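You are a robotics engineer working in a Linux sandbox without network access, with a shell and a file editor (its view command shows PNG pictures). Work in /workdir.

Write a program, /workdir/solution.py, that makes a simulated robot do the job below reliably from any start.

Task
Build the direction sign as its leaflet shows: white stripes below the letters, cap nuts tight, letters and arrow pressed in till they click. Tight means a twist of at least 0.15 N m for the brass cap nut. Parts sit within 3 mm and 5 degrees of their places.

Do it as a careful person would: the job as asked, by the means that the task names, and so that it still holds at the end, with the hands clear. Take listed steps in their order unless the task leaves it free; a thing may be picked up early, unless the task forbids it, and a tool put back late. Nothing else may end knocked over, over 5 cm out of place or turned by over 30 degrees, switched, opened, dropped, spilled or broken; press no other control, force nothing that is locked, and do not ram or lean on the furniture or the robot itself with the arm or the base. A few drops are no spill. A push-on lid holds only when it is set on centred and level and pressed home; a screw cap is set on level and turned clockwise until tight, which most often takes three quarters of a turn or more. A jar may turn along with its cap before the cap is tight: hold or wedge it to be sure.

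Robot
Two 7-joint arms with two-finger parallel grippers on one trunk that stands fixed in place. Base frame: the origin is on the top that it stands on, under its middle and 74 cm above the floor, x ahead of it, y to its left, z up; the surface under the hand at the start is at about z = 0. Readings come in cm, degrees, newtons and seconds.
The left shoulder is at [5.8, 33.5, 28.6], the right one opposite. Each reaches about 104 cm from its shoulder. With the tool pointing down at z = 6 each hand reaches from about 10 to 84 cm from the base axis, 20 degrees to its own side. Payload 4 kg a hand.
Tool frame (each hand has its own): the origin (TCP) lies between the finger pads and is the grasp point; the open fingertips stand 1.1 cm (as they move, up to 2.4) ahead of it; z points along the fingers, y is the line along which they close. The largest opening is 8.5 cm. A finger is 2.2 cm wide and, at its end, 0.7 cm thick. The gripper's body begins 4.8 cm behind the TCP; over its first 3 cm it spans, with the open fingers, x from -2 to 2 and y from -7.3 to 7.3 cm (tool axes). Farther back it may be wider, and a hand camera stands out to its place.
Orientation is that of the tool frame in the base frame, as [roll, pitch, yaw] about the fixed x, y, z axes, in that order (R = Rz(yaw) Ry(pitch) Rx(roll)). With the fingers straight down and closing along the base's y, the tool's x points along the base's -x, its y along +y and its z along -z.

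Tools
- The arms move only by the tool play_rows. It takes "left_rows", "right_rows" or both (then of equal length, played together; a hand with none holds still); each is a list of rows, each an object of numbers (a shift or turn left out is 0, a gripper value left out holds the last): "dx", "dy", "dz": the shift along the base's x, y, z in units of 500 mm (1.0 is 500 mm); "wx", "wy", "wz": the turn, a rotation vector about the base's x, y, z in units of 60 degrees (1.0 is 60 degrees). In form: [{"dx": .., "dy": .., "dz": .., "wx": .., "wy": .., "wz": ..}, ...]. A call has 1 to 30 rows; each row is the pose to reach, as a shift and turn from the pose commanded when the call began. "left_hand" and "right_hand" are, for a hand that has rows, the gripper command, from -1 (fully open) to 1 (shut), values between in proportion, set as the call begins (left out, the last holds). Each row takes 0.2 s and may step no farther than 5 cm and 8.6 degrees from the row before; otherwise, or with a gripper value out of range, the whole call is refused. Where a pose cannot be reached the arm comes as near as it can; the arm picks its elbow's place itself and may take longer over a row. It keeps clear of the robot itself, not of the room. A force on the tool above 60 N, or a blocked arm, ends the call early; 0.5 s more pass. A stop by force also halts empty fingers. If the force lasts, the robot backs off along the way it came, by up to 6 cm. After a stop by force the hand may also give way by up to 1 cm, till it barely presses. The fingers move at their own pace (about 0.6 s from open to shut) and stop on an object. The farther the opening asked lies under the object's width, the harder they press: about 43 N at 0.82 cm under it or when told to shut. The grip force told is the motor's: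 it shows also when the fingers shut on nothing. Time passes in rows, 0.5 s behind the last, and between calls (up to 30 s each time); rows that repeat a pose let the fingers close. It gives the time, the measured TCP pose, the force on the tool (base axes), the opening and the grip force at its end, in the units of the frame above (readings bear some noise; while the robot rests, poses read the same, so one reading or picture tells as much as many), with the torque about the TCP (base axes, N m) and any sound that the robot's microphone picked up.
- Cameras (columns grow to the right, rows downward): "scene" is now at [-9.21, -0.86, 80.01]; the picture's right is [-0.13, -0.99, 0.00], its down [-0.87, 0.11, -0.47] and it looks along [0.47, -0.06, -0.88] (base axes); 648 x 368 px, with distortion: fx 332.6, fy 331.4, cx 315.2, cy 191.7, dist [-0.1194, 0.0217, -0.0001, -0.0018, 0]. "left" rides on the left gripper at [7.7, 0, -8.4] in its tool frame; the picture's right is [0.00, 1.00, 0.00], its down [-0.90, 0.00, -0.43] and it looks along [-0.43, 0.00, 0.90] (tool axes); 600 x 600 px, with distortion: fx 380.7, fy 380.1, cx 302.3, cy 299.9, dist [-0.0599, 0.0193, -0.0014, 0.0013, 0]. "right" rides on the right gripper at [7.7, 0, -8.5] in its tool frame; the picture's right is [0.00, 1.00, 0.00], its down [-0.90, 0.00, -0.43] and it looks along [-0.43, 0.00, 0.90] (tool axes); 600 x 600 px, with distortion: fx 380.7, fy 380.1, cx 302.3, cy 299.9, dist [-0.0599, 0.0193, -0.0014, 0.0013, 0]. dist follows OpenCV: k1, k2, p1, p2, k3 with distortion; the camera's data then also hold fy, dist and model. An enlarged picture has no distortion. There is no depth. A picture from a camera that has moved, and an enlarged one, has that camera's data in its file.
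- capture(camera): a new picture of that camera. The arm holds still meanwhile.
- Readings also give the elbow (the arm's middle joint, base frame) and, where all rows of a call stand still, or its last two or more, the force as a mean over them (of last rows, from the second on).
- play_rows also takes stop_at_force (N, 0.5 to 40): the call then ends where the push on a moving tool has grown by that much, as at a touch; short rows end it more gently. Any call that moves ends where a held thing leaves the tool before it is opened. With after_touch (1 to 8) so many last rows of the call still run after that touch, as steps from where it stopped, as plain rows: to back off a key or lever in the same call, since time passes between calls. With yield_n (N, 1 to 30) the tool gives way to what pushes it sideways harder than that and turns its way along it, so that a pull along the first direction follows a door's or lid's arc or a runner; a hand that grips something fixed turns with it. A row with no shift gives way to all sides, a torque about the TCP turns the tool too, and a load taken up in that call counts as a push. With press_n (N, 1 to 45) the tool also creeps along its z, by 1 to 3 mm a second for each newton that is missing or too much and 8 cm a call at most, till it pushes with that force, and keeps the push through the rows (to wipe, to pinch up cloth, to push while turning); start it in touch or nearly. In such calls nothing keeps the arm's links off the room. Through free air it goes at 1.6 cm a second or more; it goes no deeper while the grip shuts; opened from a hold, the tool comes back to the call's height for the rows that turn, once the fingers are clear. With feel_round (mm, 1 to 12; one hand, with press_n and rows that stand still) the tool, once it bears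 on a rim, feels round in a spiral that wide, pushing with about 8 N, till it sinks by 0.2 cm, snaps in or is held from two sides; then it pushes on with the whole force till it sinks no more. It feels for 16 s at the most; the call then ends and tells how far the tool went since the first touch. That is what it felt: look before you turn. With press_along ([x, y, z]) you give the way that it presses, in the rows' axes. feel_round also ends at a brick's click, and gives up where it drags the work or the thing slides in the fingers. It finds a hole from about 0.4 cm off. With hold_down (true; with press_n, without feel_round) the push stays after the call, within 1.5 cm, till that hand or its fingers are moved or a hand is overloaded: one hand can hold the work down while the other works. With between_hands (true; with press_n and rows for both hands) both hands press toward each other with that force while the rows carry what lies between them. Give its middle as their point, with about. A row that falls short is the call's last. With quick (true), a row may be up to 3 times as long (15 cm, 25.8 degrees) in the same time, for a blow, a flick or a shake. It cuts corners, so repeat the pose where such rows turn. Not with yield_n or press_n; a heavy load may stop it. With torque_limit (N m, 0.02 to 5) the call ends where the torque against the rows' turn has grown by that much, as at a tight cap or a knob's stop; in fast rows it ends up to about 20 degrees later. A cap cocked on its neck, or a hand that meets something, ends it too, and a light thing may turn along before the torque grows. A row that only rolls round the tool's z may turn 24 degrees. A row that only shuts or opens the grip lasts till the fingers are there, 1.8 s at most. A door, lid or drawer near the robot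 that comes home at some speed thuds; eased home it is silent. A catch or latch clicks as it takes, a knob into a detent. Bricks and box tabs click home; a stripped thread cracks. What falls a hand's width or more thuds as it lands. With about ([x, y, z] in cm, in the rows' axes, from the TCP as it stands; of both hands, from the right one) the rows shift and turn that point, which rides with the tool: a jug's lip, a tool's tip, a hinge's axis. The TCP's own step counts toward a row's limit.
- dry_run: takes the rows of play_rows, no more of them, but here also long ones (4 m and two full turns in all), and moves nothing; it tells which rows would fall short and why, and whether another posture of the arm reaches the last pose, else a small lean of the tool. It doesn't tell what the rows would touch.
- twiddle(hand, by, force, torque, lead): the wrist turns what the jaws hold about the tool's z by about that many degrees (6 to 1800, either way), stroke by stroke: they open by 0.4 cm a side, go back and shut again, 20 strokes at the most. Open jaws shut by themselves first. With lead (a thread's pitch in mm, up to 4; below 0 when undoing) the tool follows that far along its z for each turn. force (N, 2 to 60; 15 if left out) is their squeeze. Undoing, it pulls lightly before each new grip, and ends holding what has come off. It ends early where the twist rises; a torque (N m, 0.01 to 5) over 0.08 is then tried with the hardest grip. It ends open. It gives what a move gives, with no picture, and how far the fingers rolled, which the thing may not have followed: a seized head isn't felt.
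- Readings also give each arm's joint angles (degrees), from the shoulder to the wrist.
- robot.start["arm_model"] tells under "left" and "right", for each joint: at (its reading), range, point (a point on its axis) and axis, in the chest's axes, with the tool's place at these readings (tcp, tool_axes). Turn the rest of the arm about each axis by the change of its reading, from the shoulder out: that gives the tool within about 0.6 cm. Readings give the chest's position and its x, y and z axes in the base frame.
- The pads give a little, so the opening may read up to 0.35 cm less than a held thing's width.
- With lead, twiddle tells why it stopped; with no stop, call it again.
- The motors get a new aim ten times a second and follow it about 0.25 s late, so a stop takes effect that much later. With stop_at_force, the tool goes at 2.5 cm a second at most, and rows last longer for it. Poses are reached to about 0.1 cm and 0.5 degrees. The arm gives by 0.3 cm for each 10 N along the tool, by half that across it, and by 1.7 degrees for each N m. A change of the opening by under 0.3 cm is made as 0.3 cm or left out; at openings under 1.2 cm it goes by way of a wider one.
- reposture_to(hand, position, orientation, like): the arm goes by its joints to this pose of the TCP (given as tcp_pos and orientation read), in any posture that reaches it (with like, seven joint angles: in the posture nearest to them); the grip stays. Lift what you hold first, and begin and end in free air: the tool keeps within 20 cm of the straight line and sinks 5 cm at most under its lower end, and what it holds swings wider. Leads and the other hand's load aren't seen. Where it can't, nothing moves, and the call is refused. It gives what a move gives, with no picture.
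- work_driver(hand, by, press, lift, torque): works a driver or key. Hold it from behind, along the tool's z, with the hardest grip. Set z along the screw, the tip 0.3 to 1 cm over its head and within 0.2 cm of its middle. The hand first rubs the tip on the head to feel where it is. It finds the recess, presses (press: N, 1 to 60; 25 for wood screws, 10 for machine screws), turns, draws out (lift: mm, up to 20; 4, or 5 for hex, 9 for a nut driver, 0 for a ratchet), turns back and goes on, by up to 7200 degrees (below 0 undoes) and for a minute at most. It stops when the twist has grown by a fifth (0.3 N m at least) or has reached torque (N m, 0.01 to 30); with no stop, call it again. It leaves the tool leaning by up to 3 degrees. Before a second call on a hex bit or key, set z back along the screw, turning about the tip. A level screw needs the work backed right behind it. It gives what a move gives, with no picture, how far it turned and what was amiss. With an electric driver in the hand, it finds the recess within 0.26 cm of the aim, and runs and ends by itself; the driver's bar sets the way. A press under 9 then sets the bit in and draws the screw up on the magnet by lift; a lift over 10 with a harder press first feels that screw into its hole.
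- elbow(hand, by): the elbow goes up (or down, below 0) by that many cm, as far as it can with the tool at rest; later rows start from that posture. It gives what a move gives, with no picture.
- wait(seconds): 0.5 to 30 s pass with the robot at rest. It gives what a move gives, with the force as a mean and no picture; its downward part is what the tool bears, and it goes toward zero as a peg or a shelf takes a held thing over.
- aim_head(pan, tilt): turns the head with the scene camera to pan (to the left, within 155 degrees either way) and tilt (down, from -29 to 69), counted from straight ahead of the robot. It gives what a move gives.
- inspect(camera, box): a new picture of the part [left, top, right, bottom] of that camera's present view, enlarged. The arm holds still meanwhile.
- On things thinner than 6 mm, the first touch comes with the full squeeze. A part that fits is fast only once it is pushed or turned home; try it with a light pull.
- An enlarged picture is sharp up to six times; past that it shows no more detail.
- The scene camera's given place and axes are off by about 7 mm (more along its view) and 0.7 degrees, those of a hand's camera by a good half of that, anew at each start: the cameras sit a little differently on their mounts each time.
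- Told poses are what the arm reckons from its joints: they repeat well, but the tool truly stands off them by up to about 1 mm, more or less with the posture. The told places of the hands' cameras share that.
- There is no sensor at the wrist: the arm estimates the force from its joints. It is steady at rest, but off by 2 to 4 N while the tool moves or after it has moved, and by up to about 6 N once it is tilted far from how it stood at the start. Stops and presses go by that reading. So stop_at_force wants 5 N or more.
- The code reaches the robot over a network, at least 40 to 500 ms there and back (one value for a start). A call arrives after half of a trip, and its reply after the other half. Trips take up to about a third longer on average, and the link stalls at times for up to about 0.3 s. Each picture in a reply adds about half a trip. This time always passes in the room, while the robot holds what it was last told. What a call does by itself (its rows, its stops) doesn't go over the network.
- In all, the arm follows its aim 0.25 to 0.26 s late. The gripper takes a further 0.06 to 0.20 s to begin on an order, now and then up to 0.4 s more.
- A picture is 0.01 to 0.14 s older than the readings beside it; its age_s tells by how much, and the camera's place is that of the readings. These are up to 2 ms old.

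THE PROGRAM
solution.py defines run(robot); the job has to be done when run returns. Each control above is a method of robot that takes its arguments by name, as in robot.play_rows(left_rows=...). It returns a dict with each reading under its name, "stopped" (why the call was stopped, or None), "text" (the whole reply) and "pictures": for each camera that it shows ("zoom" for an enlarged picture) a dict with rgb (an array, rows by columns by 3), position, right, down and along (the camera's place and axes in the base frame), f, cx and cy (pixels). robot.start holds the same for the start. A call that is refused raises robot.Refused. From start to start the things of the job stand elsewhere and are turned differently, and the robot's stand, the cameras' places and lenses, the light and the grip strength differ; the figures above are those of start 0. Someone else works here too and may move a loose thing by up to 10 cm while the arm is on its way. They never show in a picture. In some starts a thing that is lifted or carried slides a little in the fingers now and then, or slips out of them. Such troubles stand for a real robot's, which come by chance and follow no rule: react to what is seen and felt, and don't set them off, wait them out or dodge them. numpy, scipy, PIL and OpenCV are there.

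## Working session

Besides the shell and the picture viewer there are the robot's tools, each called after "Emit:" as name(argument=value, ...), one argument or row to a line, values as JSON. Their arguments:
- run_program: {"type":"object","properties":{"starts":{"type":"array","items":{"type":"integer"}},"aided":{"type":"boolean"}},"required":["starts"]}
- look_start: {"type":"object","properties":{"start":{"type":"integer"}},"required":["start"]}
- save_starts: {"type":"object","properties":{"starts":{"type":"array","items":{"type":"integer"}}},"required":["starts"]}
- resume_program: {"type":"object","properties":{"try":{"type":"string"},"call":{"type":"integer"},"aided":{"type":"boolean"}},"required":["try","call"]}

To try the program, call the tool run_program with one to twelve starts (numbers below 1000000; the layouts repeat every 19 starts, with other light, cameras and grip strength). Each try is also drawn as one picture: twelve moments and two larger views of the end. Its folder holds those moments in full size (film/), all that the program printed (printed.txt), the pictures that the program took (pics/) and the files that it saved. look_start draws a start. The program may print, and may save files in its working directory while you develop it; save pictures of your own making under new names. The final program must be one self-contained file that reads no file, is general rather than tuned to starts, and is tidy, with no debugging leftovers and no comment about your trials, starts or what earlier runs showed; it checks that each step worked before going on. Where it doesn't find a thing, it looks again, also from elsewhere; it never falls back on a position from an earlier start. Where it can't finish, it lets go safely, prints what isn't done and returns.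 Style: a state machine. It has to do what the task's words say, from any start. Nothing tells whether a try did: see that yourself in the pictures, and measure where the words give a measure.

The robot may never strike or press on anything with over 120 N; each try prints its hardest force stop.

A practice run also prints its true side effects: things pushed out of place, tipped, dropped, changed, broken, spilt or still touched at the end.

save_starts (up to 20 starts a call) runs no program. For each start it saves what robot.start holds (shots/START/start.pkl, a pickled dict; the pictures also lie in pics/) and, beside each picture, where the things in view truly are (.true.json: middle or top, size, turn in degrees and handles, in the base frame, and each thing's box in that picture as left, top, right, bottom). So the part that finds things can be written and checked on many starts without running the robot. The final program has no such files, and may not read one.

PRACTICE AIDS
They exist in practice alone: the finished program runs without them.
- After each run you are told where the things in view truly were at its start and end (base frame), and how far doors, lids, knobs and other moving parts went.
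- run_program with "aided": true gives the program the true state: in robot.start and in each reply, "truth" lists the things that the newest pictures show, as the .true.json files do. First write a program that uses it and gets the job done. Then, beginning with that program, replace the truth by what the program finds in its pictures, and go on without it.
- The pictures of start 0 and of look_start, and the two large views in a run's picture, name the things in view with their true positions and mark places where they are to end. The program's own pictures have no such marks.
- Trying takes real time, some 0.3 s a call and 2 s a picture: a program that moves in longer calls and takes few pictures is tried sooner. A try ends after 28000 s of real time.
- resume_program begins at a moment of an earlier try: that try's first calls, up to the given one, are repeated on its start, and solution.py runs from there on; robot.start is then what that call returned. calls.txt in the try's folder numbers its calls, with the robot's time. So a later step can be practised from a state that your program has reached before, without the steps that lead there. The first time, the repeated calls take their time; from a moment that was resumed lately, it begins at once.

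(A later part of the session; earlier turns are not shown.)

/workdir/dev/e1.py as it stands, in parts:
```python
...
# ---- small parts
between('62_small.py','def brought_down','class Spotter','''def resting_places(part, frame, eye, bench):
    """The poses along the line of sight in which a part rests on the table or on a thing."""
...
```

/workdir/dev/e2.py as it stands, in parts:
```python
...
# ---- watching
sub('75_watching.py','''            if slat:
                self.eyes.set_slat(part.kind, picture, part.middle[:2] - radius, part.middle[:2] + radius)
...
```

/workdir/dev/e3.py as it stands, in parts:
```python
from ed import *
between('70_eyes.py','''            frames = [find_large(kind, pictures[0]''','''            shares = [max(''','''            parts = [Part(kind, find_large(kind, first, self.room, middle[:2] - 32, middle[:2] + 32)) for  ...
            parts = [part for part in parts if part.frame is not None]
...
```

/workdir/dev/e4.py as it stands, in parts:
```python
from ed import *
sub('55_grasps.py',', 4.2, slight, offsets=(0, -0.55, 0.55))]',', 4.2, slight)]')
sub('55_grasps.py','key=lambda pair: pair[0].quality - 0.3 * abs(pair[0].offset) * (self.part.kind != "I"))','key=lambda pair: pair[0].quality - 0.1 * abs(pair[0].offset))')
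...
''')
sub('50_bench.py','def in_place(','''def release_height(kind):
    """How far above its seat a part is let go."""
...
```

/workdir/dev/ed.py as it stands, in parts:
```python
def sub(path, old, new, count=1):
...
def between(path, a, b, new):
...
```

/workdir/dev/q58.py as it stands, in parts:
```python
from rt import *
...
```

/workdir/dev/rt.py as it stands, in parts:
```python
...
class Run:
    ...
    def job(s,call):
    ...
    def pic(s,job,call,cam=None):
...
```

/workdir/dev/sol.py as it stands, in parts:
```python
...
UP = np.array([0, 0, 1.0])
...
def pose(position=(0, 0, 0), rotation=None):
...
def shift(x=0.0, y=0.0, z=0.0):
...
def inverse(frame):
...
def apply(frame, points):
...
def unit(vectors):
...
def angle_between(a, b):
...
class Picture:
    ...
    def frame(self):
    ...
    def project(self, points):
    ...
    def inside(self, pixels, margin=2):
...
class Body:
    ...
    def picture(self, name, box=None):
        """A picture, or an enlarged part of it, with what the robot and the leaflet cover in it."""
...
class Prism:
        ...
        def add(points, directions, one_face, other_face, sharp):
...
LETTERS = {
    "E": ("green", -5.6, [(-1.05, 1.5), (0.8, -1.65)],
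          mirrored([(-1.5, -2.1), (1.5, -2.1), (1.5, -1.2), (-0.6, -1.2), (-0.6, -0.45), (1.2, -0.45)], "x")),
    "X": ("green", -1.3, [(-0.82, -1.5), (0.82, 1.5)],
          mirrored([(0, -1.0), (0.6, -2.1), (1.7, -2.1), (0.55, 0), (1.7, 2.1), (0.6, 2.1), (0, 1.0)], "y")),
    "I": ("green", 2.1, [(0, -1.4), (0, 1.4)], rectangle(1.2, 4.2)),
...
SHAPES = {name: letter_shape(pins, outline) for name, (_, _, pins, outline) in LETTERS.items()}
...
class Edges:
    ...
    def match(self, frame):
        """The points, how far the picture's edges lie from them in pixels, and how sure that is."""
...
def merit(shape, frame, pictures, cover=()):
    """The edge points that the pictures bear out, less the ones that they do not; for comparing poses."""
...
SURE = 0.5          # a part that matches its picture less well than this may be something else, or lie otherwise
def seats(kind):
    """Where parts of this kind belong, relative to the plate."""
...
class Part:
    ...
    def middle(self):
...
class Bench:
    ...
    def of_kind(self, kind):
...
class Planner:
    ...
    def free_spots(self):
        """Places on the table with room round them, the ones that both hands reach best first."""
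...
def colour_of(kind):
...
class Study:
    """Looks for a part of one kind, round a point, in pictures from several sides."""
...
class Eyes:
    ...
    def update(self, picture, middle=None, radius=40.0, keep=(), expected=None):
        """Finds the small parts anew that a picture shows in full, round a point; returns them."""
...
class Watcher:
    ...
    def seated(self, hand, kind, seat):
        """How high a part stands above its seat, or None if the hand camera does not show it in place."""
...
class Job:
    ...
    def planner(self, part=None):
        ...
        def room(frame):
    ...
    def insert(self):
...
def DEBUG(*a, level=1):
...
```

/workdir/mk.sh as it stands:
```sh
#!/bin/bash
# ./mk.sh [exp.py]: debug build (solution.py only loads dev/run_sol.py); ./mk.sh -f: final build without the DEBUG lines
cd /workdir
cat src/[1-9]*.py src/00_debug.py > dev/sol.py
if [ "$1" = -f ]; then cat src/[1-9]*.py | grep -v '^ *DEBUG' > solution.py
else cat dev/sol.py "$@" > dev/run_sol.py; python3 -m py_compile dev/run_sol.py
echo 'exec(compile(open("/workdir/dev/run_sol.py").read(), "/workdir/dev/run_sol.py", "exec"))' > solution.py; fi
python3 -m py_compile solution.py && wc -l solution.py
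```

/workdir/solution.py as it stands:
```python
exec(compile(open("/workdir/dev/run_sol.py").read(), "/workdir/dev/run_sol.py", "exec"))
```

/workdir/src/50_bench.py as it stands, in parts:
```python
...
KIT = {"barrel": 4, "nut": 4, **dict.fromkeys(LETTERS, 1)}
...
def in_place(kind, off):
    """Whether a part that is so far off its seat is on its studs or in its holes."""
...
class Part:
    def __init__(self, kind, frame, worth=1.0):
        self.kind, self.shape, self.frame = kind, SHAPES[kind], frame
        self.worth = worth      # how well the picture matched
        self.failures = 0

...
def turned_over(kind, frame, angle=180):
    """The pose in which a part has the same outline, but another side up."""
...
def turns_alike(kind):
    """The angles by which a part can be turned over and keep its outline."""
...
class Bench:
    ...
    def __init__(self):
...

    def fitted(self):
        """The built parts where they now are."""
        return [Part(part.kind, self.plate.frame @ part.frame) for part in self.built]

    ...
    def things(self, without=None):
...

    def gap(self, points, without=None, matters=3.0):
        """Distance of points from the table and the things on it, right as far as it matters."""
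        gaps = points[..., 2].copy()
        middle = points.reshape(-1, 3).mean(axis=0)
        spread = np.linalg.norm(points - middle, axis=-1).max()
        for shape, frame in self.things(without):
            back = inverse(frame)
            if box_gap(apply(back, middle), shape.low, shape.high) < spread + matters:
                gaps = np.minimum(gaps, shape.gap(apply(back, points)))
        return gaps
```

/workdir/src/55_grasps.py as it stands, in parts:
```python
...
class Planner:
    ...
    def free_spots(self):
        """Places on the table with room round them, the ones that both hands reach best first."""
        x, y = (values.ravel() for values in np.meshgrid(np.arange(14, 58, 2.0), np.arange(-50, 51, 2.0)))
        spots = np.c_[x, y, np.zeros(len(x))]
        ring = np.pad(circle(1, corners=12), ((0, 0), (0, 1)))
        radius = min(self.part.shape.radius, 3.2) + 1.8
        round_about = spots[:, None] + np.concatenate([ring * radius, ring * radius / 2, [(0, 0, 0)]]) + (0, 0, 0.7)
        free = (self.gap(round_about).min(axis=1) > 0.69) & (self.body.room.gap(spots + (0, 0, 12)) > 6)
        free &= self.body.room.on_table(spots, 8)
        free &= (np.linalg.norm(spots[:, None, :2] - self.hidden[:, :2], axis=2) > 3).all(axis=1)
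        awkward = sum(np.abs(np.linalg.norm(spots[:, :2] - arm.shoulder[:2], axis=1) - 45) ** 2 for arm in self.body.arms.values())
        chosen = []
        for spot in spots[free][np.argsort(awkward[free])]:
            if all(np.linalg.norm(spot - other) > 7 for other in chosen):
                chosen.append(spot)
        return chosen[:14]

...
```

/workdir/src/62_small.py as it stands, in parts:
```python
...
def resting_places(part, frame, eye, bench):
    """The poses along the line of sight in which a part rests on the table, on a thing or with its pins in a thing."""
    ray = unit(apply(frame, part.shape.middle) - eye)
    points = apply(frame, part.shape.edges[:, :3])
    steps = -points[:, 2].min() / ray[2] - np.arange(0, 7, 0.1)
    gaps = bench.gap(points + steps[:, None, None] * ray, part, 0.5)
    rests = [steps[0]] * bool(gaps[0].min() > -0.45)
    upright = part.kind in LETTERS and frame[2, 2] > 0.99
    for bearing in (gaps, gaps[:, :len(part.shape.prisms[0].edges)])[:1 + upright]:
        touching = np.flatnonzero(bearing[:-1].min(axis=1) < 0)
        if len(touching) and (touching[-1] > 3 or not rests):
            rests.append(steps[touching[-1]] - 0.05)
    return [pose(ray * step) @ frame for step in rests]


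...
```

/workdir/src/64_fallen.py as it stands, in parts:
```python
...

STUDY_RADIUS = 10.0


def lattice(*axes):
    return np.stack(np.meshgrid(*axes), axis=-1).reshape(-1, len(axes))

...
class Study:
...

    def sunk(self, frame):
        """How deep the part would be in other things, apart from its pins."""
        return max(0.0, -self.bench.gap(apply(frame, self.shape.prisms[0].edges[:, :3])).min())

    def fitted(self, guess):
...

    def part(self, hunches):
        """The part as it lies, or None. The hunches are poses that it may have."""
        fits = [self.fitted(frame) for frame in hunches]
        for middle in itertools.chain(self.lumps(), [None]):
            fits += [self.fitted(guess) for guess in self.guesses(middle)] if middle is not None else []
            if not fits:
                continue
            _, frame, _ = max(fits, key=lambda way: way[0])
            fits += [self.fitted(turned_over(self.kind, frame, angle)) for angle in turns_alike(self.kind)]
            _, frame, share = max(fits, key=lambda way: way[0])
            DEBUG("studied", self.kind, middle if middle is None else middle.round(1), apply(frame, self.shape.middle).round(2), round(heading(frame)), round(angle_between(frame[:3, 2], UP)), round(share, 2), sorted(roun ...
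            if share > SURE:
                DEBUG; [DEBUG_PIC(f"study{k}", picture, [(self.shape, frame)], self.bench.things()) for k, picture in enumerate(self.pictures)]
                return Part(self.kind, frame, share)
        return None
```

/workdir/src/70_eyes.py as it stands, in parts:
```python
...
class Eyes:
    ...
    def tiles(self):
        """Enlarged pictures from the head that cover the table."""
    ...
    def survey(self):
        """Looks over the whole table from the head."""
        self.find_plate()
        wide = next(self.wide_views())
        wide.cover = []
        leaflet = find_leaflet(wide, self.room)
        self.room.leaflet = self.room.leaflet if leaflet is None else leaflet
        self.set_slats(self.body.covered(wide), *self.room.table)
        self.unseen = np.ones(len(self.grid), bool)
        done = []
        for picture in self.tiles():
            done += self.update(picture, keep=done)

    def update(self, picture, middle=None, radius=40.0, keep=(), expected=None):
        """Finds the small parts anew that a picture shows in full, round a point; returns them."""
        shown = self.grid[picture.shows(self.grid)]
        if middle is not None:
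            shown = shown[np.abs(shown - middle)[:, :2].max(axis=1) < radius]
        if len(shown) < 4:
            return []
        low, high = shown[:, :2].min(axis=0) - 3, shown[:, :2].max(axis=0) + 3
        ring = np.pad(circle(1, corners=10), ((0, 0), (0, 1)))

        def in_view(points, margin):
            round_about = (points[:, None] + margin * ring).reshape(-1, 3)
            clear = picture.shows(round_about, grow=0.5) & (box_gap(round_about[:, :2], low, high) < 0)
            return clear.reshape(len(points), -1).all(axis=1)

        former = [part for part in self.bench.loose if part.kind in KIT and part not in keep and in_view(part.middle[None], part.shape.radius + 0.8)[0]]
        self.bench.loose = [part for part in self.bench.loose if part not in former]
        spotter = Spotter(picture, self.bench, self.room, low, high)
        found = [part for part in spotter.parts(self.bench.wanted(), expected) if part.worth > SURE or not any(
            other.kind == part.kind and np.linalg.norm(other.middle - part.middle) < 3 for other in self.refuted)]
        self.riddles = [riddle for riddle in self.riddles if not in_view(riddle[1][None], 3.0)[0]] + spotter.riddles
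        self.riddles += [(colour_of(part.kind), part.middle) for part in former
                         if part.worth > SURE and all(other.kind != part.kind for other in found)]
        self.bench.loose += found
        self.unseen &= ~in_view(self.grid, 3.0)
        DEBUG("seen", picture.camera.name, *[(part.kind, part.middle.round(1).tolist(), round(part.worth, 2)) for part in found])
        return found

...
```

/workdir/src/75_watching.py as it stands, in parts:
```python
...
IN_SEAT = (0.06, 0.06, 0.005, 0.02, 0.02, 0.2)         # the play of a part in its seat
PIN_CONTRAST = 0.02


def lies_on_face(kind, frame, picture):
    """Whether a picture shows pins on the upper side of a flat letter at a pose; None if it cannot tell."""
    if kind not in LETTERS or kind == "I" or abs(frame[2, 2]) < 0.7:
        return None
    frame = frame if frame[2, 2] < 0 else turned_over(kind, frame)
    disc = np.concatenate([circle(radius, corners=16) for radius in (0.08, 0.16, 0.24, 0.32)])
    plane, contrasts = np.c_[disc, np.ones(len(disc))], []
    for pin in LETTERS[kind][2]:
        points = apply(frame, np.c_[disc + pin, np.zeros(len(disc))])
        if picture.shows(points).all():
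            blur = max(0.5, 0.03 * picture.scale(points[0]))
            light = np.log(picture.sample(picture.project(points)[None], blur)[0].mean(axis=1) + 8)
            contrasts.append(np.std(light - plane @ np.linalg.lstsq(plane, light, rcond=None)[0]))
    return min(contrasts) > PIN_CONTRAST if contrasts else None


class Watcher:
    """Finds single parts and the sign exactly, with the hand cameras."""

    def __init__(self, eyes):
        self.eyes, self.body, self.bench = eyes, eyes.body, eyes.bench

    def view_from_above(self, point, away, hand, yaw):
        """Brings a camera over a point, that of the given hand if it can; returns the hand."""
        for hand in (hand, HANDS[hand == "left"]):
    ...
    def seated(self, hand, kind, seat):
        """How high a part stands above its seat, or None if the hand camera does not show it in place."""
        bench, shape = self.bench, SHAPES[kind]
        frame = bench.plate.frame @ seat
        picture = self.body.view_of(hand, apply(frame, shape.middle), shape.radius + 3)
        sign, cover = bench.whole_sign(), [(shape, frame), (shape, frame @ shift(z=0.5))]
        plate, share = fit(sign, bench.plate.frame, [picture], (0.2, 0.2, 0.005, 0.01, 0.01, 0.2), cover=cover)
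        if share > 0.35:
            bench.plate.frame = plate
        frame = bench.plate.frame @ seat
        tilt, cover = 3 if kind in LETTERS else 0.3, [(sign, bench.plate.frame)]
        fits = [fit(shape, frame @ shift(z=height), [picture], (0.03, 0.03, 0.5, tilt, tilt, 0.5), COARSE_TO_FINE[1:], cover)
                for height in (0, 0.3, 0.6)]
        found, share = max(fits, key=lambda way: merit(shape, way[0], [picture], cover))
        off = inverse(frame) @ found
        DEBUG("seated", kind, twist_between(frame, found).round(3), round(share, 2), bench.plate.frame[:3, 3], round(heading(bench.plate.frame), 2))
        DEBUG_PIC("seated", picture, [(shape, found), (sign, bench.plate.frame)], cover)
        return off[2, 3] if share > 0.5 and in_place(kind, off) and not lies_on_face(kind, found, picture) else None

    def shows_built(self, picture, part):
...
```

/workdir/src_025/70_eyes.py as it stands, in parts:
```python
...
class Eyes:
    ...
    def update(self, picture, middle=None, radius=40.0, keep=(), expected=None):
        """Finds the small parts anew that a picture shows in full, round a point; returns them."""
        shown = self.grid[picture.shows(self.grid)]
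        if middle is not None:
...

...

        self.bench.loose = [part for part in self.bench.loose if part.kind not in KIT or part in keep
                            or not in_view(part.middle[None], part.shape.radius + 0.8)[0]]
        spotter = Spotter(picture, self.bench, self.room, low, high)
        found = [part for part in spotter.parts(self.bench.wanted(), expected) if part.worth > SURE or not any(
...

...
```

```bash
cd /workdir/dev && python3 - <<'EOF'
from ed import *
sub('50_bench.py','''    def gap(self, points, without=None, matters=3.0):''','''    def sunk(self, part):
        """How deep a part is in other things. Only the board and the slats have holes for its pins."""
        points = apply(part.frame, part.shape.edges[:, :3])
        body = points[:len(part.shape.prisms[0].edges)]
        in_plate = -self.plate.shape.gap(apply(inverse(self.plate.frame), points)).min()
        return max(0.0, -self.gap(body, part).min(), -points[:, 2].min(), in_plate)

    def gap(self, points, without=None, matters=3.0):''')
between('64_fallen.py','    def sunk(self, frame):','    def fitted(','''    def sunk(self, frame):
        return self.bench.sunk(Part(self.kind, frame))

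''')
sub('62_small.py','''    return [pose(ray * step) @ frame for step in rests]
''','''    places = [pose(ray * step) @ frame for step in rests]
    return [place for place in places if not upright or plate_depth(part.shape, place, bench) < 0.4]
''')
sub('55_grasps.py',"(self.body.room.gap(spots + (0, 0, 12)) > 6)","(self.body.room.gap(spots + (0, 0, 12)) > 6) & (self.body.room.gap(spots) > radius)")
EOF
python3 - <<'EOF'
import sys; sys.path.insert(0,'/workdir/dev')
from rt import *
for name,c0 in (('027_start72',816),('027_start61',789)):
    r=Run(name)
    for c in range(c0-4,c0+1):
        n,k,rep=r.replies[c]; h='left' if 'left_rows' in k else 'right'
        if n=='play_rows': print(c,{a:b for a,b in k.items() if 'rows' not in a},len(k[h+'_rows']),np.round([k[h+'_rows'][-1][a]*50 for a in ('dx','dy','dz')],2),rep[h+'_tcp_pos'],rep[h+'_force'],rep['stopped'],rep[h+'_joint angles'])
EOF
```

```text
812 {'left_hand': 1.0} 2 [ 0.13  0.35 -1.06] [40.64, -27.98, 9.31] [0.9, -1.3, 1.8] None [60.2, 67.5, -0.7, 30.7, 0.8, 81.6, -142.1]
813 {'stop_at_force': 8} 7 [ 0.01 -0.01 -2.  ] [40.69, -28.06, 7.35] [1.3, -1.1, 3.5] None [60.0, 69.0, -0.8, 30.8, 0.5, 80.3, -141.9]
814 {'press_n': 45} 12 [0. 0. 0.] [40.73, -28.06, 7.21] [-10.6, 17.4, 45.1] None [59.9, 68.5, -0.7, 32.4, 0.2, 78.7, -141.8]
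815 {} 3 [-0.04  0.05  2.75] [40.71, -28.08, 7.23] [0.5, -0.6, 10.4] None [60.3, 69.0, -0.2, 31.0, 0.4, 79.9, -142.0]
816 {} 2 [-0.02  0.07  1.06] [40.67, -27.84, 7.71] [0.0, -1.9, 1.7] None [60.3, 68.7, -0.2, 30.8, 0.4, 80.8, -142.0]
785 {'stop_at_force': 8} 7 [ 0.01 -0.   -1.97] [18.09, -4.57, 3.51] [2.3, -2.0, 6.2] stopped in row 5 (left hand): the force on the tool changed by as much as was asked; the commanded pose now lies on the row's line, as far along as the tool got [69.8, 80.3, -27.2, 50.2, 28.4, 116.5, -4.6]
786 {'left_hand': -0.1737089201877935} 2 [0. 0. 0.] [18.1, -4.59, 3.54] [1.7, -0.6, 6.7] None [69.8, 80.4, -27.2, 50.0, 28.3, 116.6, -4.6]
787 {} 3 [-0.   -3.52  1.95] [18.06, -6.6, 4.66] [2.5, -3.0, 2.8] None [84.6, 79.6, 15.6, 43.5, -0.3, 117.7, 17.2]
788 {} 2 [-0.02  1.04  4.37] [17.99, -5.5, 9.0] [2.4, -3.2, 3.7] None [85.0, 73.5, 15.2, 49.8, 1.3, 117.4, 17.8]
789 {} 1 [ 0.07 -1.1   0.6 ] [18.01, -5.51, 8.97] [2.5, -3.2, 3.9] None [85.0, 73.7, 15.3, 49.5, 1.2, 117.6, 17.8]
```

```bash
cd /workdir/dev && python3 - <<'EOF'
from ed import *
between('50_bench.py','    def sunk(self, part):','    def gap(self, points, without','''    def pins_sunk(self, shape, frame):
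        """How deep a part would be in the table or the plate, which have no holes for its pins."""
        points = apply(frame, shape.edges[:, :3])
        return -min(points[:, 2].min(), self.plate.shape.gap(apply(inverse(self.plate.frame), points)).min())

''')
between('64_fallen.py','    def sunk(self, frame):','    def fitted(','''    def sunk(self, frame):
        """How deep the part would be in other things."""
        return max(0.0, -self.bench.gap(apply(frame, self.shape.prisms[0].edges[:, :3])).min(), self.bench.pins_sunk(self.shape, frame))

''')
sub('62_small.py',"plate_depth(part.shape, place, bench) < 0.4","bench.pins_sunk(part.shape, place) < 0.45")
sub('75_watching.py','''        return off[2, 3] if share > 0.5 and in_place(kind, off) and not lies_on_face(kind, found, picture) else None
''','''        return off[2, 3] if share > 0.5 and in_place(kind, off) and not wrong_side_up(kind, found, picture, cover) else None
''')
sub('75_watching.py','''class Watcher:''','''def wrong_side_up(kind, frame, picture, cover):
    """Whether a picture shows the pins of a letter that was taken to stand on them."""
    if kind != "I":
        return bool(lies_on_face(kind, frame, picture))
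    upright, *rolled = (merit(SHAPES[kind], turned_over(kind, frame, angle), [picture], cover) for angle in (0, *turns_alike(kind)))
    return max(rolled) > upright + 15


class Watcher:''')
EOF
cd .. && ./mk.sh > /dev/null; cd dev; cat q50.py | head -30
```

```text
from rt import *
import sys
# q50 run kind x y calls: the Study on recorded pictures
r=Run(sys.argv[1]); kind=sys.argv[2]; pt=np.array([float(sys.argv[3]),float(sys.argv[4]),3]); cs=list(map(int,sys.argv[5:])); sol.DEBUG_LEVEL=int(os.environ.get('D',2))
j=r.job(cs[-1]); j.bench.loose=[q for q in j.bench.loose if q.worth>=SURE and q.kind!=kind]
ps=[r.pic(j,c) for c in cs]; print([unit(p.eye-pt).round(2) for p in ps]); t0=time.time()
S=Study(kind,ps,j.bench,j.body.room,pt); p=S.part([]); print(time.time()-t0)
name={'arrow':'arrow','nut':'nut','barrel':'barrel'}.get(kind,'letter '+kind.lower())
print(next((t for k in list(range(cs[-1],cs[-1]+600)) if k in r.replies for t in r.replies[k][2].get('truth',[]) if t['name'].endswith(name)),None))
ims=[]
for q in ps:
    m=p.middle if p else pt; u,v=q.project(m[None])[0].astype(int); h=int(4*q.scale(m)); im=lines(q,[(p.shape,p.frame)] if p else [],2); ims.append(im[max(v-h,0)*2:(v+h)*2,max(u-h,0)*2:(u+h)*2])
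mont(ims,'../view/a.png',cols=len(ims),size=300)
if p and os.environ.get('P'):
    j.bench.loose.append(p); j.begin(p); t0=time.time(); print('way out',j.planner().way_out()); s=j.plan(); print(s.__name__,time.time()-t0)
    if j.transfer: print((j.transfer.start@j.transfer.grasp.tool)[:3,2].round(2),(j.transfer.goal@j.transfer.grasp.tool)[:3,2].round(2))
    else: print(j.planner().sweep())
```

```bash
cd /workdir/dev && cat > q64.py <<'EOF'
from rt import *
import sys,re
# q64 runs: redo every successful Study of a letter from its recorded pictures; compare with truth
sol.DEBUG_LEVEL=0
for name in sys.argv[1:]:
    r=Run(name); seen=set()
    for l in open(r.dir+'/log.txt'):
        m=re.match(r'\[(\d+) \S+ studied (\w+) (?:None|\[.*?\]) \[(.*?)\] (\S+) (\d+) (\S+)',l)
        if not m or float(m[6])<=0.5 or m[2] not in LETTERS: continue
        c=int(m[1]); kind=m[2]; pt=np.array(list(map(float,m[3].split())))
        key=(kind,tuple((pt/3).round()))
        if sum(k[0]==key for k in seen)>=2: continue
        seen.add((key,c))
        j=r.job(c); j.bench.loose=[q for q in j.bench.loose if q.worth>=SURE and q.kind!=kind]
        if j.bench.plate.shape.gap(apply(inverse(j.bench.plate.frame),pt[None]))[0]>3: continue
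        ps=[r.pic(j,k) for k in sorted(k for k in r.files if c-14<k<=c)[-5:]]; ps=[p for p in ps if p.camera.name!='scene' and p.inside(p.project(pt[None]))[0]]
        p=Study(kind,ps,j.bench,j.body.room,np.r_[pt[:2],2.5]).part([])
        tn={'arrow':'arrow'}.get(kind,'letter '+kind.lower())
        t=next((t for k in range(c,c-14,-1) if k in r.replies for t in r.replies[k][2].get('truth',[]) if t['name'].lower().endswith(tn)),{})
        print(name[9:],c,kind,'was',m[5],'now',p and (round(angle_between(p.frame[:3,2],UP)),round(p.worth,2),round(float(np.linalg.norm(p.middle-pt)),1)),'true',t.get('tilt'),flush=True)
EOF
(timeout 570 python3 q64.py 027_start63 027_start61 027_start75 027_start59 > /tmp/a.txt 2>&1 & timeout 570 python3 q64.py 027_start65 027_start72 027_start70 027_start58 >/tmp/b.txt 2>&1; wait); cat /tmp/a.txt /tmp/b.txt | cut -c1-100 | paste - - | column -t -s$'\t'
```

```text
bash: column: command not found
```

```bash
cat /tmp/a.txt /tmp/b.txt | cut -c1-100 | paste - -
```

```text
63 602 I was 91 now None true 90	63 614 I was 0 now (90, 0.75, 0.0) true 90
63 1579 E was 90 now (90, 0.71, 0.0) true 90	63 1609 E was 93 now (93, 0.69, 0.0) true 90
63 1631 E was 94 now None true 90	63 1687 E was 90 now (90, 0.65, 0.0) true 90
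63 1976 W was 47 now (47, 0.64, 0.0) true 133	63 2259 W was 47 now (47, 0.65, 0.0) true 133
61 705 I was 1 now (179, 0.74, 0.0) true None	61 868 E was 118 now (118, 0.82, 0.0) true 118
61 882 E was 118 now (118, 0.75, 0.0) true 118	61 960 X was 56 now (56, 0.8, 0.0) true 56
61 1072 X was 56 now (56, 0.79, 0.0) true 56	61 1258 arrow was 1 now (179, 0.66, 0.0) true 180
61 1269 arrow was 0 now (179, 0.67, 0.0) true 180	75 714 E was 49 now (49, 0.68, 0.0) true 131
75 726 E was 132 now (132, 0.68, 0.0) true 131	75 801 X was 122 now (122, 0.67, 0.0) true 122
75 989 X was 122 now (58, 0.74, 0.0) true 122	
E 90 [ 0. -1.] ['61:w1.2a0q1.00', '0:w3.0a-12q1.00', 'F:w4.2a0q0.83'] 14	E 180 [-0.  0.] ['90:w3.0a-135q0.69', '61:w1.2a0q1.00', '0:w3.0a-12q1.00', 'F:w4.2a0q0.83'] 18
65 562 I was 0 now (91, 0.8, 0.0) true 90	65 574 I was 0 now (90, 0.68, 0.0) true 90
72 679 X was 110 now (110, 0.76, 0.0) true 110	72 694 X was 110 now (110, 0.75, 0.0) true 110
72 1229 W was 132 now None true 133	72 1265 W was 165 now (165, 0.77, 0.0) true 165
72 1296 W was 165 now (165, 0.87, 0.0) true 165	72 1307 W was 165 now (165, 0.8, 0.0) true 165
72 1347 C was 92 now (92, 0.78, 0.0) true 92	72 1361 C was 92 now (92, 0.77, 0.0) true 92
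72 1376 C was 92 now (92, 0.74, 0.0) true 92	70 1718 C was 90 now (90, 0.73, 0.0) true 90
70 1729 C was 90 now (90, 0.72, 0.0) true 90	70 1826 C was 28 now (28, 0.7, 0.0) true 28
70 1903 arrow was 57 now (57, 0.63, 0.0) true 122	70 1931 arrow was 57 now (57, 0.75, 0.0) true 122
58 1167 C was 90 now (90, 0.75, 0.0) true 90	58 1195 C was 90 now (90, 0.79, 0.0) true 90
58 1410 arrow was 90 now (90, 0.74, 0.0) true 90	58 1423 arrow was 90 now (90, 0.65, 0.0) true 90
```

```bash
cd /workdir/dev && W=150 ./L 027_start61 691 830 "studied|plan|sweep|TROUBLE|refined|seated" | head -16; grep -n "PIN_LENGTH" ../src/40_shapes.py | head -3 | cut -c1-160; ./V 027_start61 0705; 
```

```text
[691 1467s] TROUBLE test drop [26.2 -2. 9.1] 8.4
[705 1504s] studied I [21.7 -0.5 1.2] [21.65 -0.42 0.61] 28 1 0.82 [226, 226, 225, 224, 224, 213]
[705 1504s] plan I [21.6 -0.4 0.6] left final [36.6 -9. 3.5] 0 cost 7.2 grasp 4.2 40 0.0 -0.25 0.25
[708 1543s] plan I [21.5 -0.4 1.4] left final [36.6 -9. 3.5] 0 cost 0.5 grasp 4.2 0 0.0 0.35 0.75
[710 1546s] refined I [21.656 -0.406 0.613] [ 0.11 -0.07 0.41 -0.08 -179.97 0.01] [0.96 0.91] [ 82. -28. 84. 0. 1. -62. 76.] 1 4 tilt 180
[710 1546s] plan E [17.9 -2. 1.4] left by way of [46. 20. 0.8] 0 cost 0.3 grasp 4.2 0 -0.41 0.9 1.0
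[713 1553s] refined E [17.832 -1.78 1.524] [ -0.09 0.06 0.16 10.16 -17.98 -1.86] [0.49 0.45] [ -272. -221. -293. -1384. -288. -311. -241. -288.] 3 1 t
[713 1553s] plan E [17.8 -1.8 1.5] right by way of [46.2 19.9 0.8] 21 cost 1.2 grasp 4.2 12 0.0 0.6 0.97
[718 1569s] refined E [17.819 -1.782 1.467] [-0.02 -0.02 -0.05 0.02 0.03 0.06] [0.49 0.44] [ -269. -206. -1369. -242. -251. -243.] 2 1 tilt 21
[718 1569s] TROUBLE the E is not where it was [16.7 -1.3 7. ] 4.96
[719 1572s] plan E [17.8 -1.8 1.5] right by way of [46.2 19.9 0.8] 21 cost 1.2 grasp 4.2 12 0.0 0.6 0.97
[730 1596s] studied E [16.9 -1.7 1.7] [16.91 -1.85 1.34] -86 21 0.79 [485, 484, 483, 483, 483, 478]
[730 1596s] plan E [16.9 -1.9 1.3] left by way of [46.1 19.8 0.8] 21 cost 1.5 grasp 4.2 24 0.0 0.5 0.91
[734 1625s] refined E [16.933 -1.857 1.342] [ 0. 0.01 -0. -1.13 0.28 0.77] [0.95 0.9 ] [ -142. 40. -1330. 43. 43. 43.] 2 1 tilt 20
[750 1650s] == sweep I left cpu 329
[750 1650s] sweep [21.7 -0.4 0.6] left [21.7 3.8 2.8] [21.6 -3.8 2.8] [ 0. -0. -1.]
133:LETTER_THICKNESS, PIN_LENGTH, BOARD_TOP, REST_TOP, PLATE_ROUNDING = 1.2, 0.8, 1.4, 1.6, 0.12
168:            Prism(circle(0.09, centre, 14), -PIN_LENGTH, -0.77, ends=(True, False)))
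```

View /workdir/view/a.png

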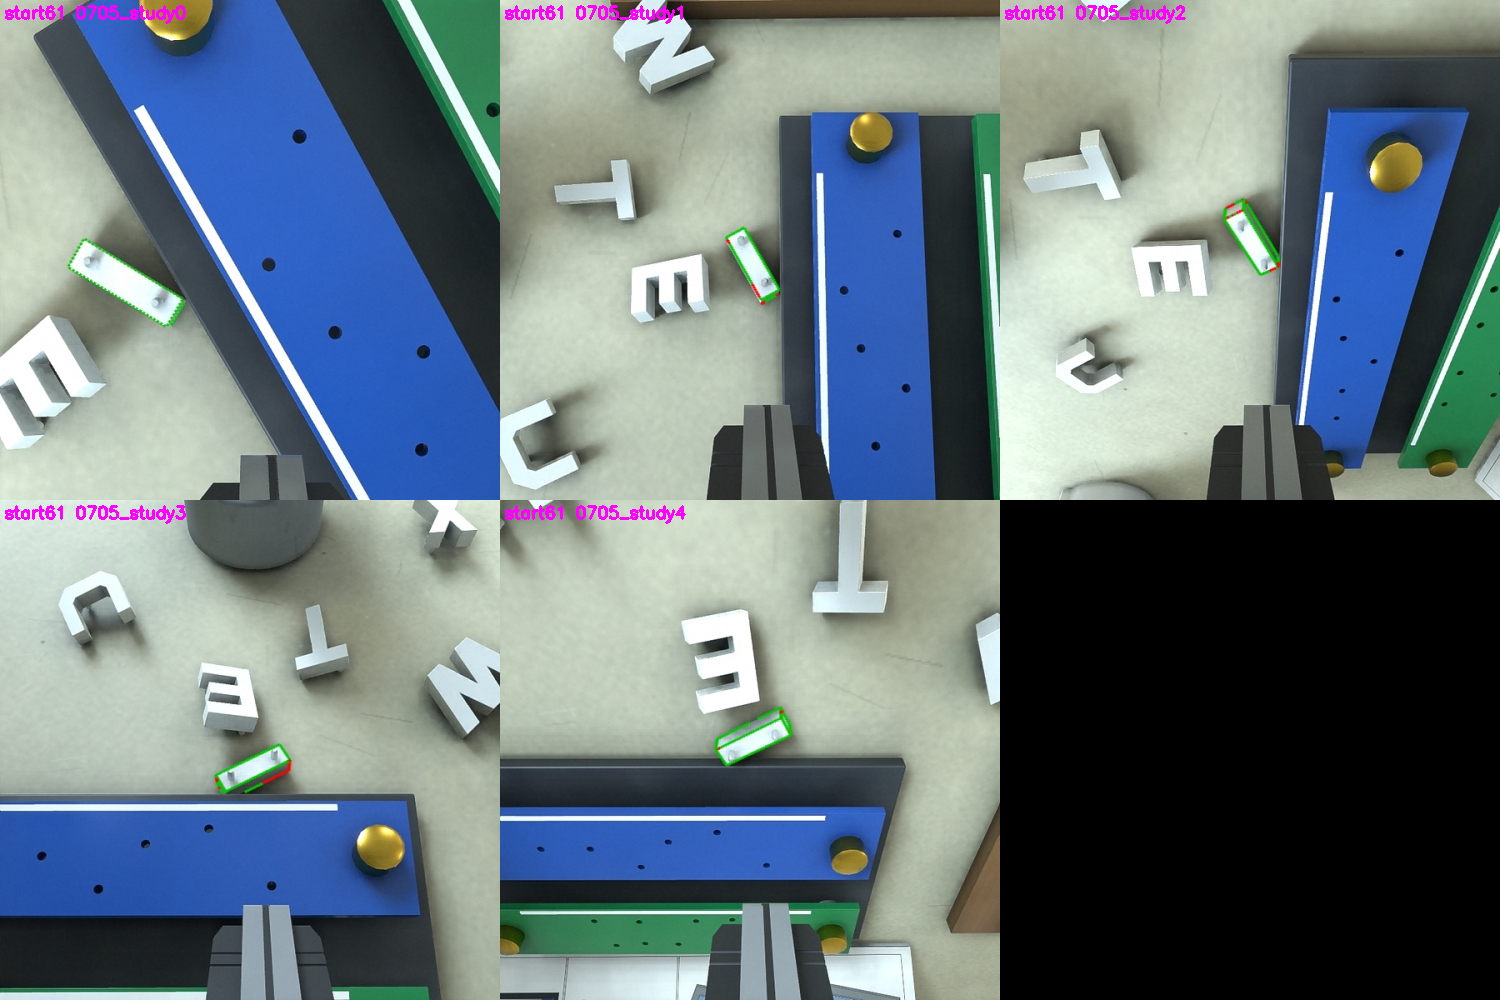

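```bash
cd /workdir/dev && python3 - <<'EOF'
from ed import *
s=open('/workdir/src/75_watching.py').read()
i=s.index('PIN_CONTRAST = 0.02'); j=s.index('class Watcher:')
block=s[i:j]
open('/workdir/src/75_watching.py','w').write(s[:i]+'\n\n'+s[j:])
block=block.replace('PIN_CONTRAST = 0.02\n\n\n','').replace("def lies_on_face(kind, frame, picture):","def lies_on_face(kind, frame, picture, up=UP):")
block=block.replace("abs(frame[2, 2]) < 0.7","abs(frame[:3, 2] @ up) < 0.7").replace("frame if frame[2, 2] < 0 else","frame if frame[:3, 2] @ up < 0 else")
sub('64_fallen.py','STUDY_RADIUS = 10.0\n\n\n','STUDY_RADIUS = 10.0\nPIN_CONTRAST = 0.02\n\n\n'+block)
sub('64_fallen.py','''            _, frame, share = max(fits, key=lambda way: way[0])
''','''            _, frame, share = max(fits, key=lambda way: way[0])
            if self.pins_contradict(frame):
                _, frame, share = self.fitted(turned_over(self.kind, frame))
''')
sub('64_fallen.py','''    def part(self, hunches):''','''    def pins_contradict(self, frame):
        """Whether most pictures that face a flat side of a letter show its pins where there should be none, or the reverse."""
        ups = [unit(picture.eye - frame[:3, 3]) for picture in self.pictures]
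        views = [(lies_on_face(self.kind, frame, picture, up), frame[:3, 2] @ up < 0) for picture, up in zip(self.pictures, ups)]
        DEBUG("   pins", views, level=2)
        return sum(1 if seen != expected else -1 for seen, expected in views if seen is not None) > 0

    def part(self, hunches):''')
EOF
cd .. && ./mk.sh > /dev/null; cd dev; sed -n 1,9p ../src/75_watching.py
(timeout 570 python3 q64.py 027_start63 027_start61 027_start75 027_start59 > /tmp/a2.txt 2>&1 & timeout 570 python3 q64.py 027_start65 027_start72 027_start70 027_start58 >/tmp/b2.txt 2>&1; wait); cat /tmp/a2.txt /tmp/b2.txt | cut -c1-100 | paste - -
```

```text
# ---------------------------------------------------------------- looking at the work

IN_SEAT = (0.06, 0.06, 0.005, 0.02, 0.02, 0.2)         # the play of a part in its seat


class Watcher:
    """Finds single parts and the sign exactly, with the hand cameras."""

63 602 I was 91 now None true 90	63 614 I was 0 now (90, 0.75, 0.0) true 90
63 1579 E was 90 now (90, 0.71, 0.0) true 90	63 1609 E was 93 now (93, 0.69, 0.0) true 90
63 1631 E was 94 now None true 90	63 1687 E was 90 now (90, 0.65, 0.0) true 90
63 1976 W was 47 now (133, 0.61, 0.0) true 133	63 2259 W was 47 now (133, 0.63, 0.0) true 133
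61 705 I was 1 now (179, 0.74, 0.0) true None	61 868 E was 118 now (118, 0.82, 0.0) true 118
61 882 E was 118 now (118, 0.75, 0.0) true 118	61 960 X was 56 now (56, 0.8, 0.0) true 56
61 1072 X was 56 now (56, 0.79, 0.0) true 56	61 1258 arrow was 1 now (179, 0.66, 0.0) true 180
61 1269 arrow was 0 now (179, 0.67, 0.0) true 180	75 714 E was 49 now (131, 0.67, 0.0) true 131
75 726 E was 132 now (132, 0.68, 0.0) true 131	75 801 X was 122 now (122, 0.67, 0.0) true 122
75 989 X was 122 now (122, 0.71, 0.0) true 122	65 562 I was 0 now (91, 0.8, 0.0) true 90
65 574 I was 0 now (90, 0.68, 0.0) true 90	72 679 X was 110 now (110, 0.76, 0.0) true 110
72 694 X was 110 now (110, 0.75, 0.0) true 110	72 1229 W was 132 now None true 133
72 1265 W was 165 now (165, 0.77, 0.0) true 165	72 1296 W was 165 now (165, 0.87, 0.0) true 165
72 1307 W was 165 now (165, 0.8, 0.0) true 165	72 1347 C was 92 now (92, 0.78, 0.0) true 92
72 1361 C was 92 now (92, 0.77, 0.0) true 92	72 1376 C was 92 now (92, 0.74, 0.0) true 92
70 1718 C was 90 now (90, 0.73, 0.0) true 90	70 1729 C was 90 now (90, 0.72, 0.0) true 90
70 1826 C was 28 now (28, 0.7, 0.0) true 28	70 1903 arrow was 57 now (123, 0.56, 0.0) true 122
70 1931 arrow was 57 now (123, 0.62, 0.0) true 122	58 1167 C was 90 now (90, 0.75, 0.0) true 90
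58 1195 C was 90 now (90, 0.79, 0.0) true 90	58 1410 arrow was 90 now (90, 0.74, 0.0) true 90
58 1423 arrow was 90 now (90, 0.65, 0.0) true 90	
```

```bash
cd /workdir/dev && cat > /tmp/q.py <<'EOF'
import sys; sys.path.insert(0,'/workdir/dev')
from rt import *
import re
sol.DEBUG_LEVEL=0
# seated on all recorded letter checks
for name in ('027_start65','024_start24','024_start28'):
    r=Run(name); out=[]
    for l in open(r.dir+'/log.txt'):
        m=re.match(r'\[(\d+) \S+ seated (I|E|arrow) ',l)
        if m:
            c=int(m[1]); j=r.job(c-1); j.body.view_of=lambda *a: r.pic(j,c); r.pic(j,c)
            h=j.watcher.seated(j.hand,m[2],seats(m[2])[0]); out.append(f"{m[2]}:{h if h is None else round(h,2)}")
    print(name,*out)
r=Run('024_start24'); j=r.job(r.states[1]); j.turn='barrel'; print(len(j.planner(j.bench.loose[-1]).free_spots()))
# a sure part that is gone leaves a riddle
j.bench.loose.append(Part('E',shift(30,-40,0.8))); j.bench.loose=[p for p in j.bench.loose if p.kind!='E' or p.middle[1]<-39]; j.eyes.riddles=[]; done=[]
for c in sorted(r.files):
    if c<=r.states[1] and r.replies[c][0]=='inspect' and r.replies[c][1]['camera']=='scene': done+=j.eyes.update(r.pic(j,c),keep=done)
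print(j.eyes.riddles,len(j.bench.loose))
for n in ('027_start58','027_start69','027_start72','024_start19','024_start26','024_start35'):
    r=Run(n); j=r.job(r.states[3]); print(n,[s[:2].astype(int).tolist() for s in j.planner(j.bench.of_kind('W')[0]).free_spots()][:14].__len__(),end='; ')
EOF
python3 /tmp/q.py | cut -c1-300; cd /workdir; ./mk.sh
```

```text
027_start65 I:None I:None I:None I:None E:0.13 E:0.02 arrow:0.06 arrow:-0.05
024_start24 I:0.13 I:-0.06 E:0.07 E:-0.03 arrow:0.22 arrow:0.05
024_start28 I:0.14 I:0.04 E:0.16 E:0.05 arrow:-0.0 arrow:-0.11
14
[] 17
027_start58 12; 027_start69 14; 027_start72 12; 024_start19 14; 024_start26 14; 024_start35 14; 
1 solution.py
```

```bash
cd /workdir/dev && python3 - <<'EOF'
from ed import *
sub('70_eyes.py','''        former = [part for part in self.bench.loose if part.kind in KIT and part not in keep and in_view(part.middle[None], part.shape.radius + 0.8)[0]]
        self.bench.loose = [part for part in self.bench.loose if part not in former]
''','''        self.bench.loose = [part for part in self.bench.loose if part.kind not in KIT or part in keep
                            or not in_view(part.middle[None], part.shape.radius + 0.8)[0]]
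''')
sub('70_eyes.py','''        self.riddles += [(colour_of(part.kind), part.middle) for part in former
                         if part.worth > SURE and all(other.kind != part.kind for other in found)]
''','')
sub('70_eyes.py','''        done = []
        for picture in self.tiles():''','''        done = [part for part in self.bench.loose if part.studied]
        for picture in self.tiles():''')
sub('50_bench.py','''    def __init__(self, kind, frame, worth=1.0):
        self.kind, self.shape, self.frame = kind, SHAPES[kind], frame
        self.worth = worth      # how well the picture matched
''','''    def __init__(self, kind, frame, worth=1.0, studied=False):
        self.kind, self.shape, self.frame = kind, SHAPES[kind], frame
        self.worth = worth      # how well the picture matched
        self.studied = studied  # it took views from several sides to make it out
''')
sub('64_fallen.py',"return Part(self.kind, frame, share)","return Part(self.kind, frame, share, studied=True)")
EOF
cd /workdir && cat >> src/00_debug.py <<'EOF'
Part.studied = False
EOF
./mk.sh && cd dev && python3 q58.py 027_start72 && python3 q64.py 027_start65 && cd .. && rm -rf runs/019_* runs/020_* runs/022_* runs/023_* && cat solution.py
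```

```text
1 solution.py
027_start72 11s b [63, 30, 72, 78, 79] n 2 CEITWXa  [[2, 30]]
sure 13 weak 1
65 562 I was 0 now (91, 0.8, 0.0) true 90
65 574 I was 0 now (90, 0.68, 0.0) true 90
exec(compile(open("/workdir/dev/run_sol.py").read(), "/workdir/dev/run_sol.py", "exec"))
```

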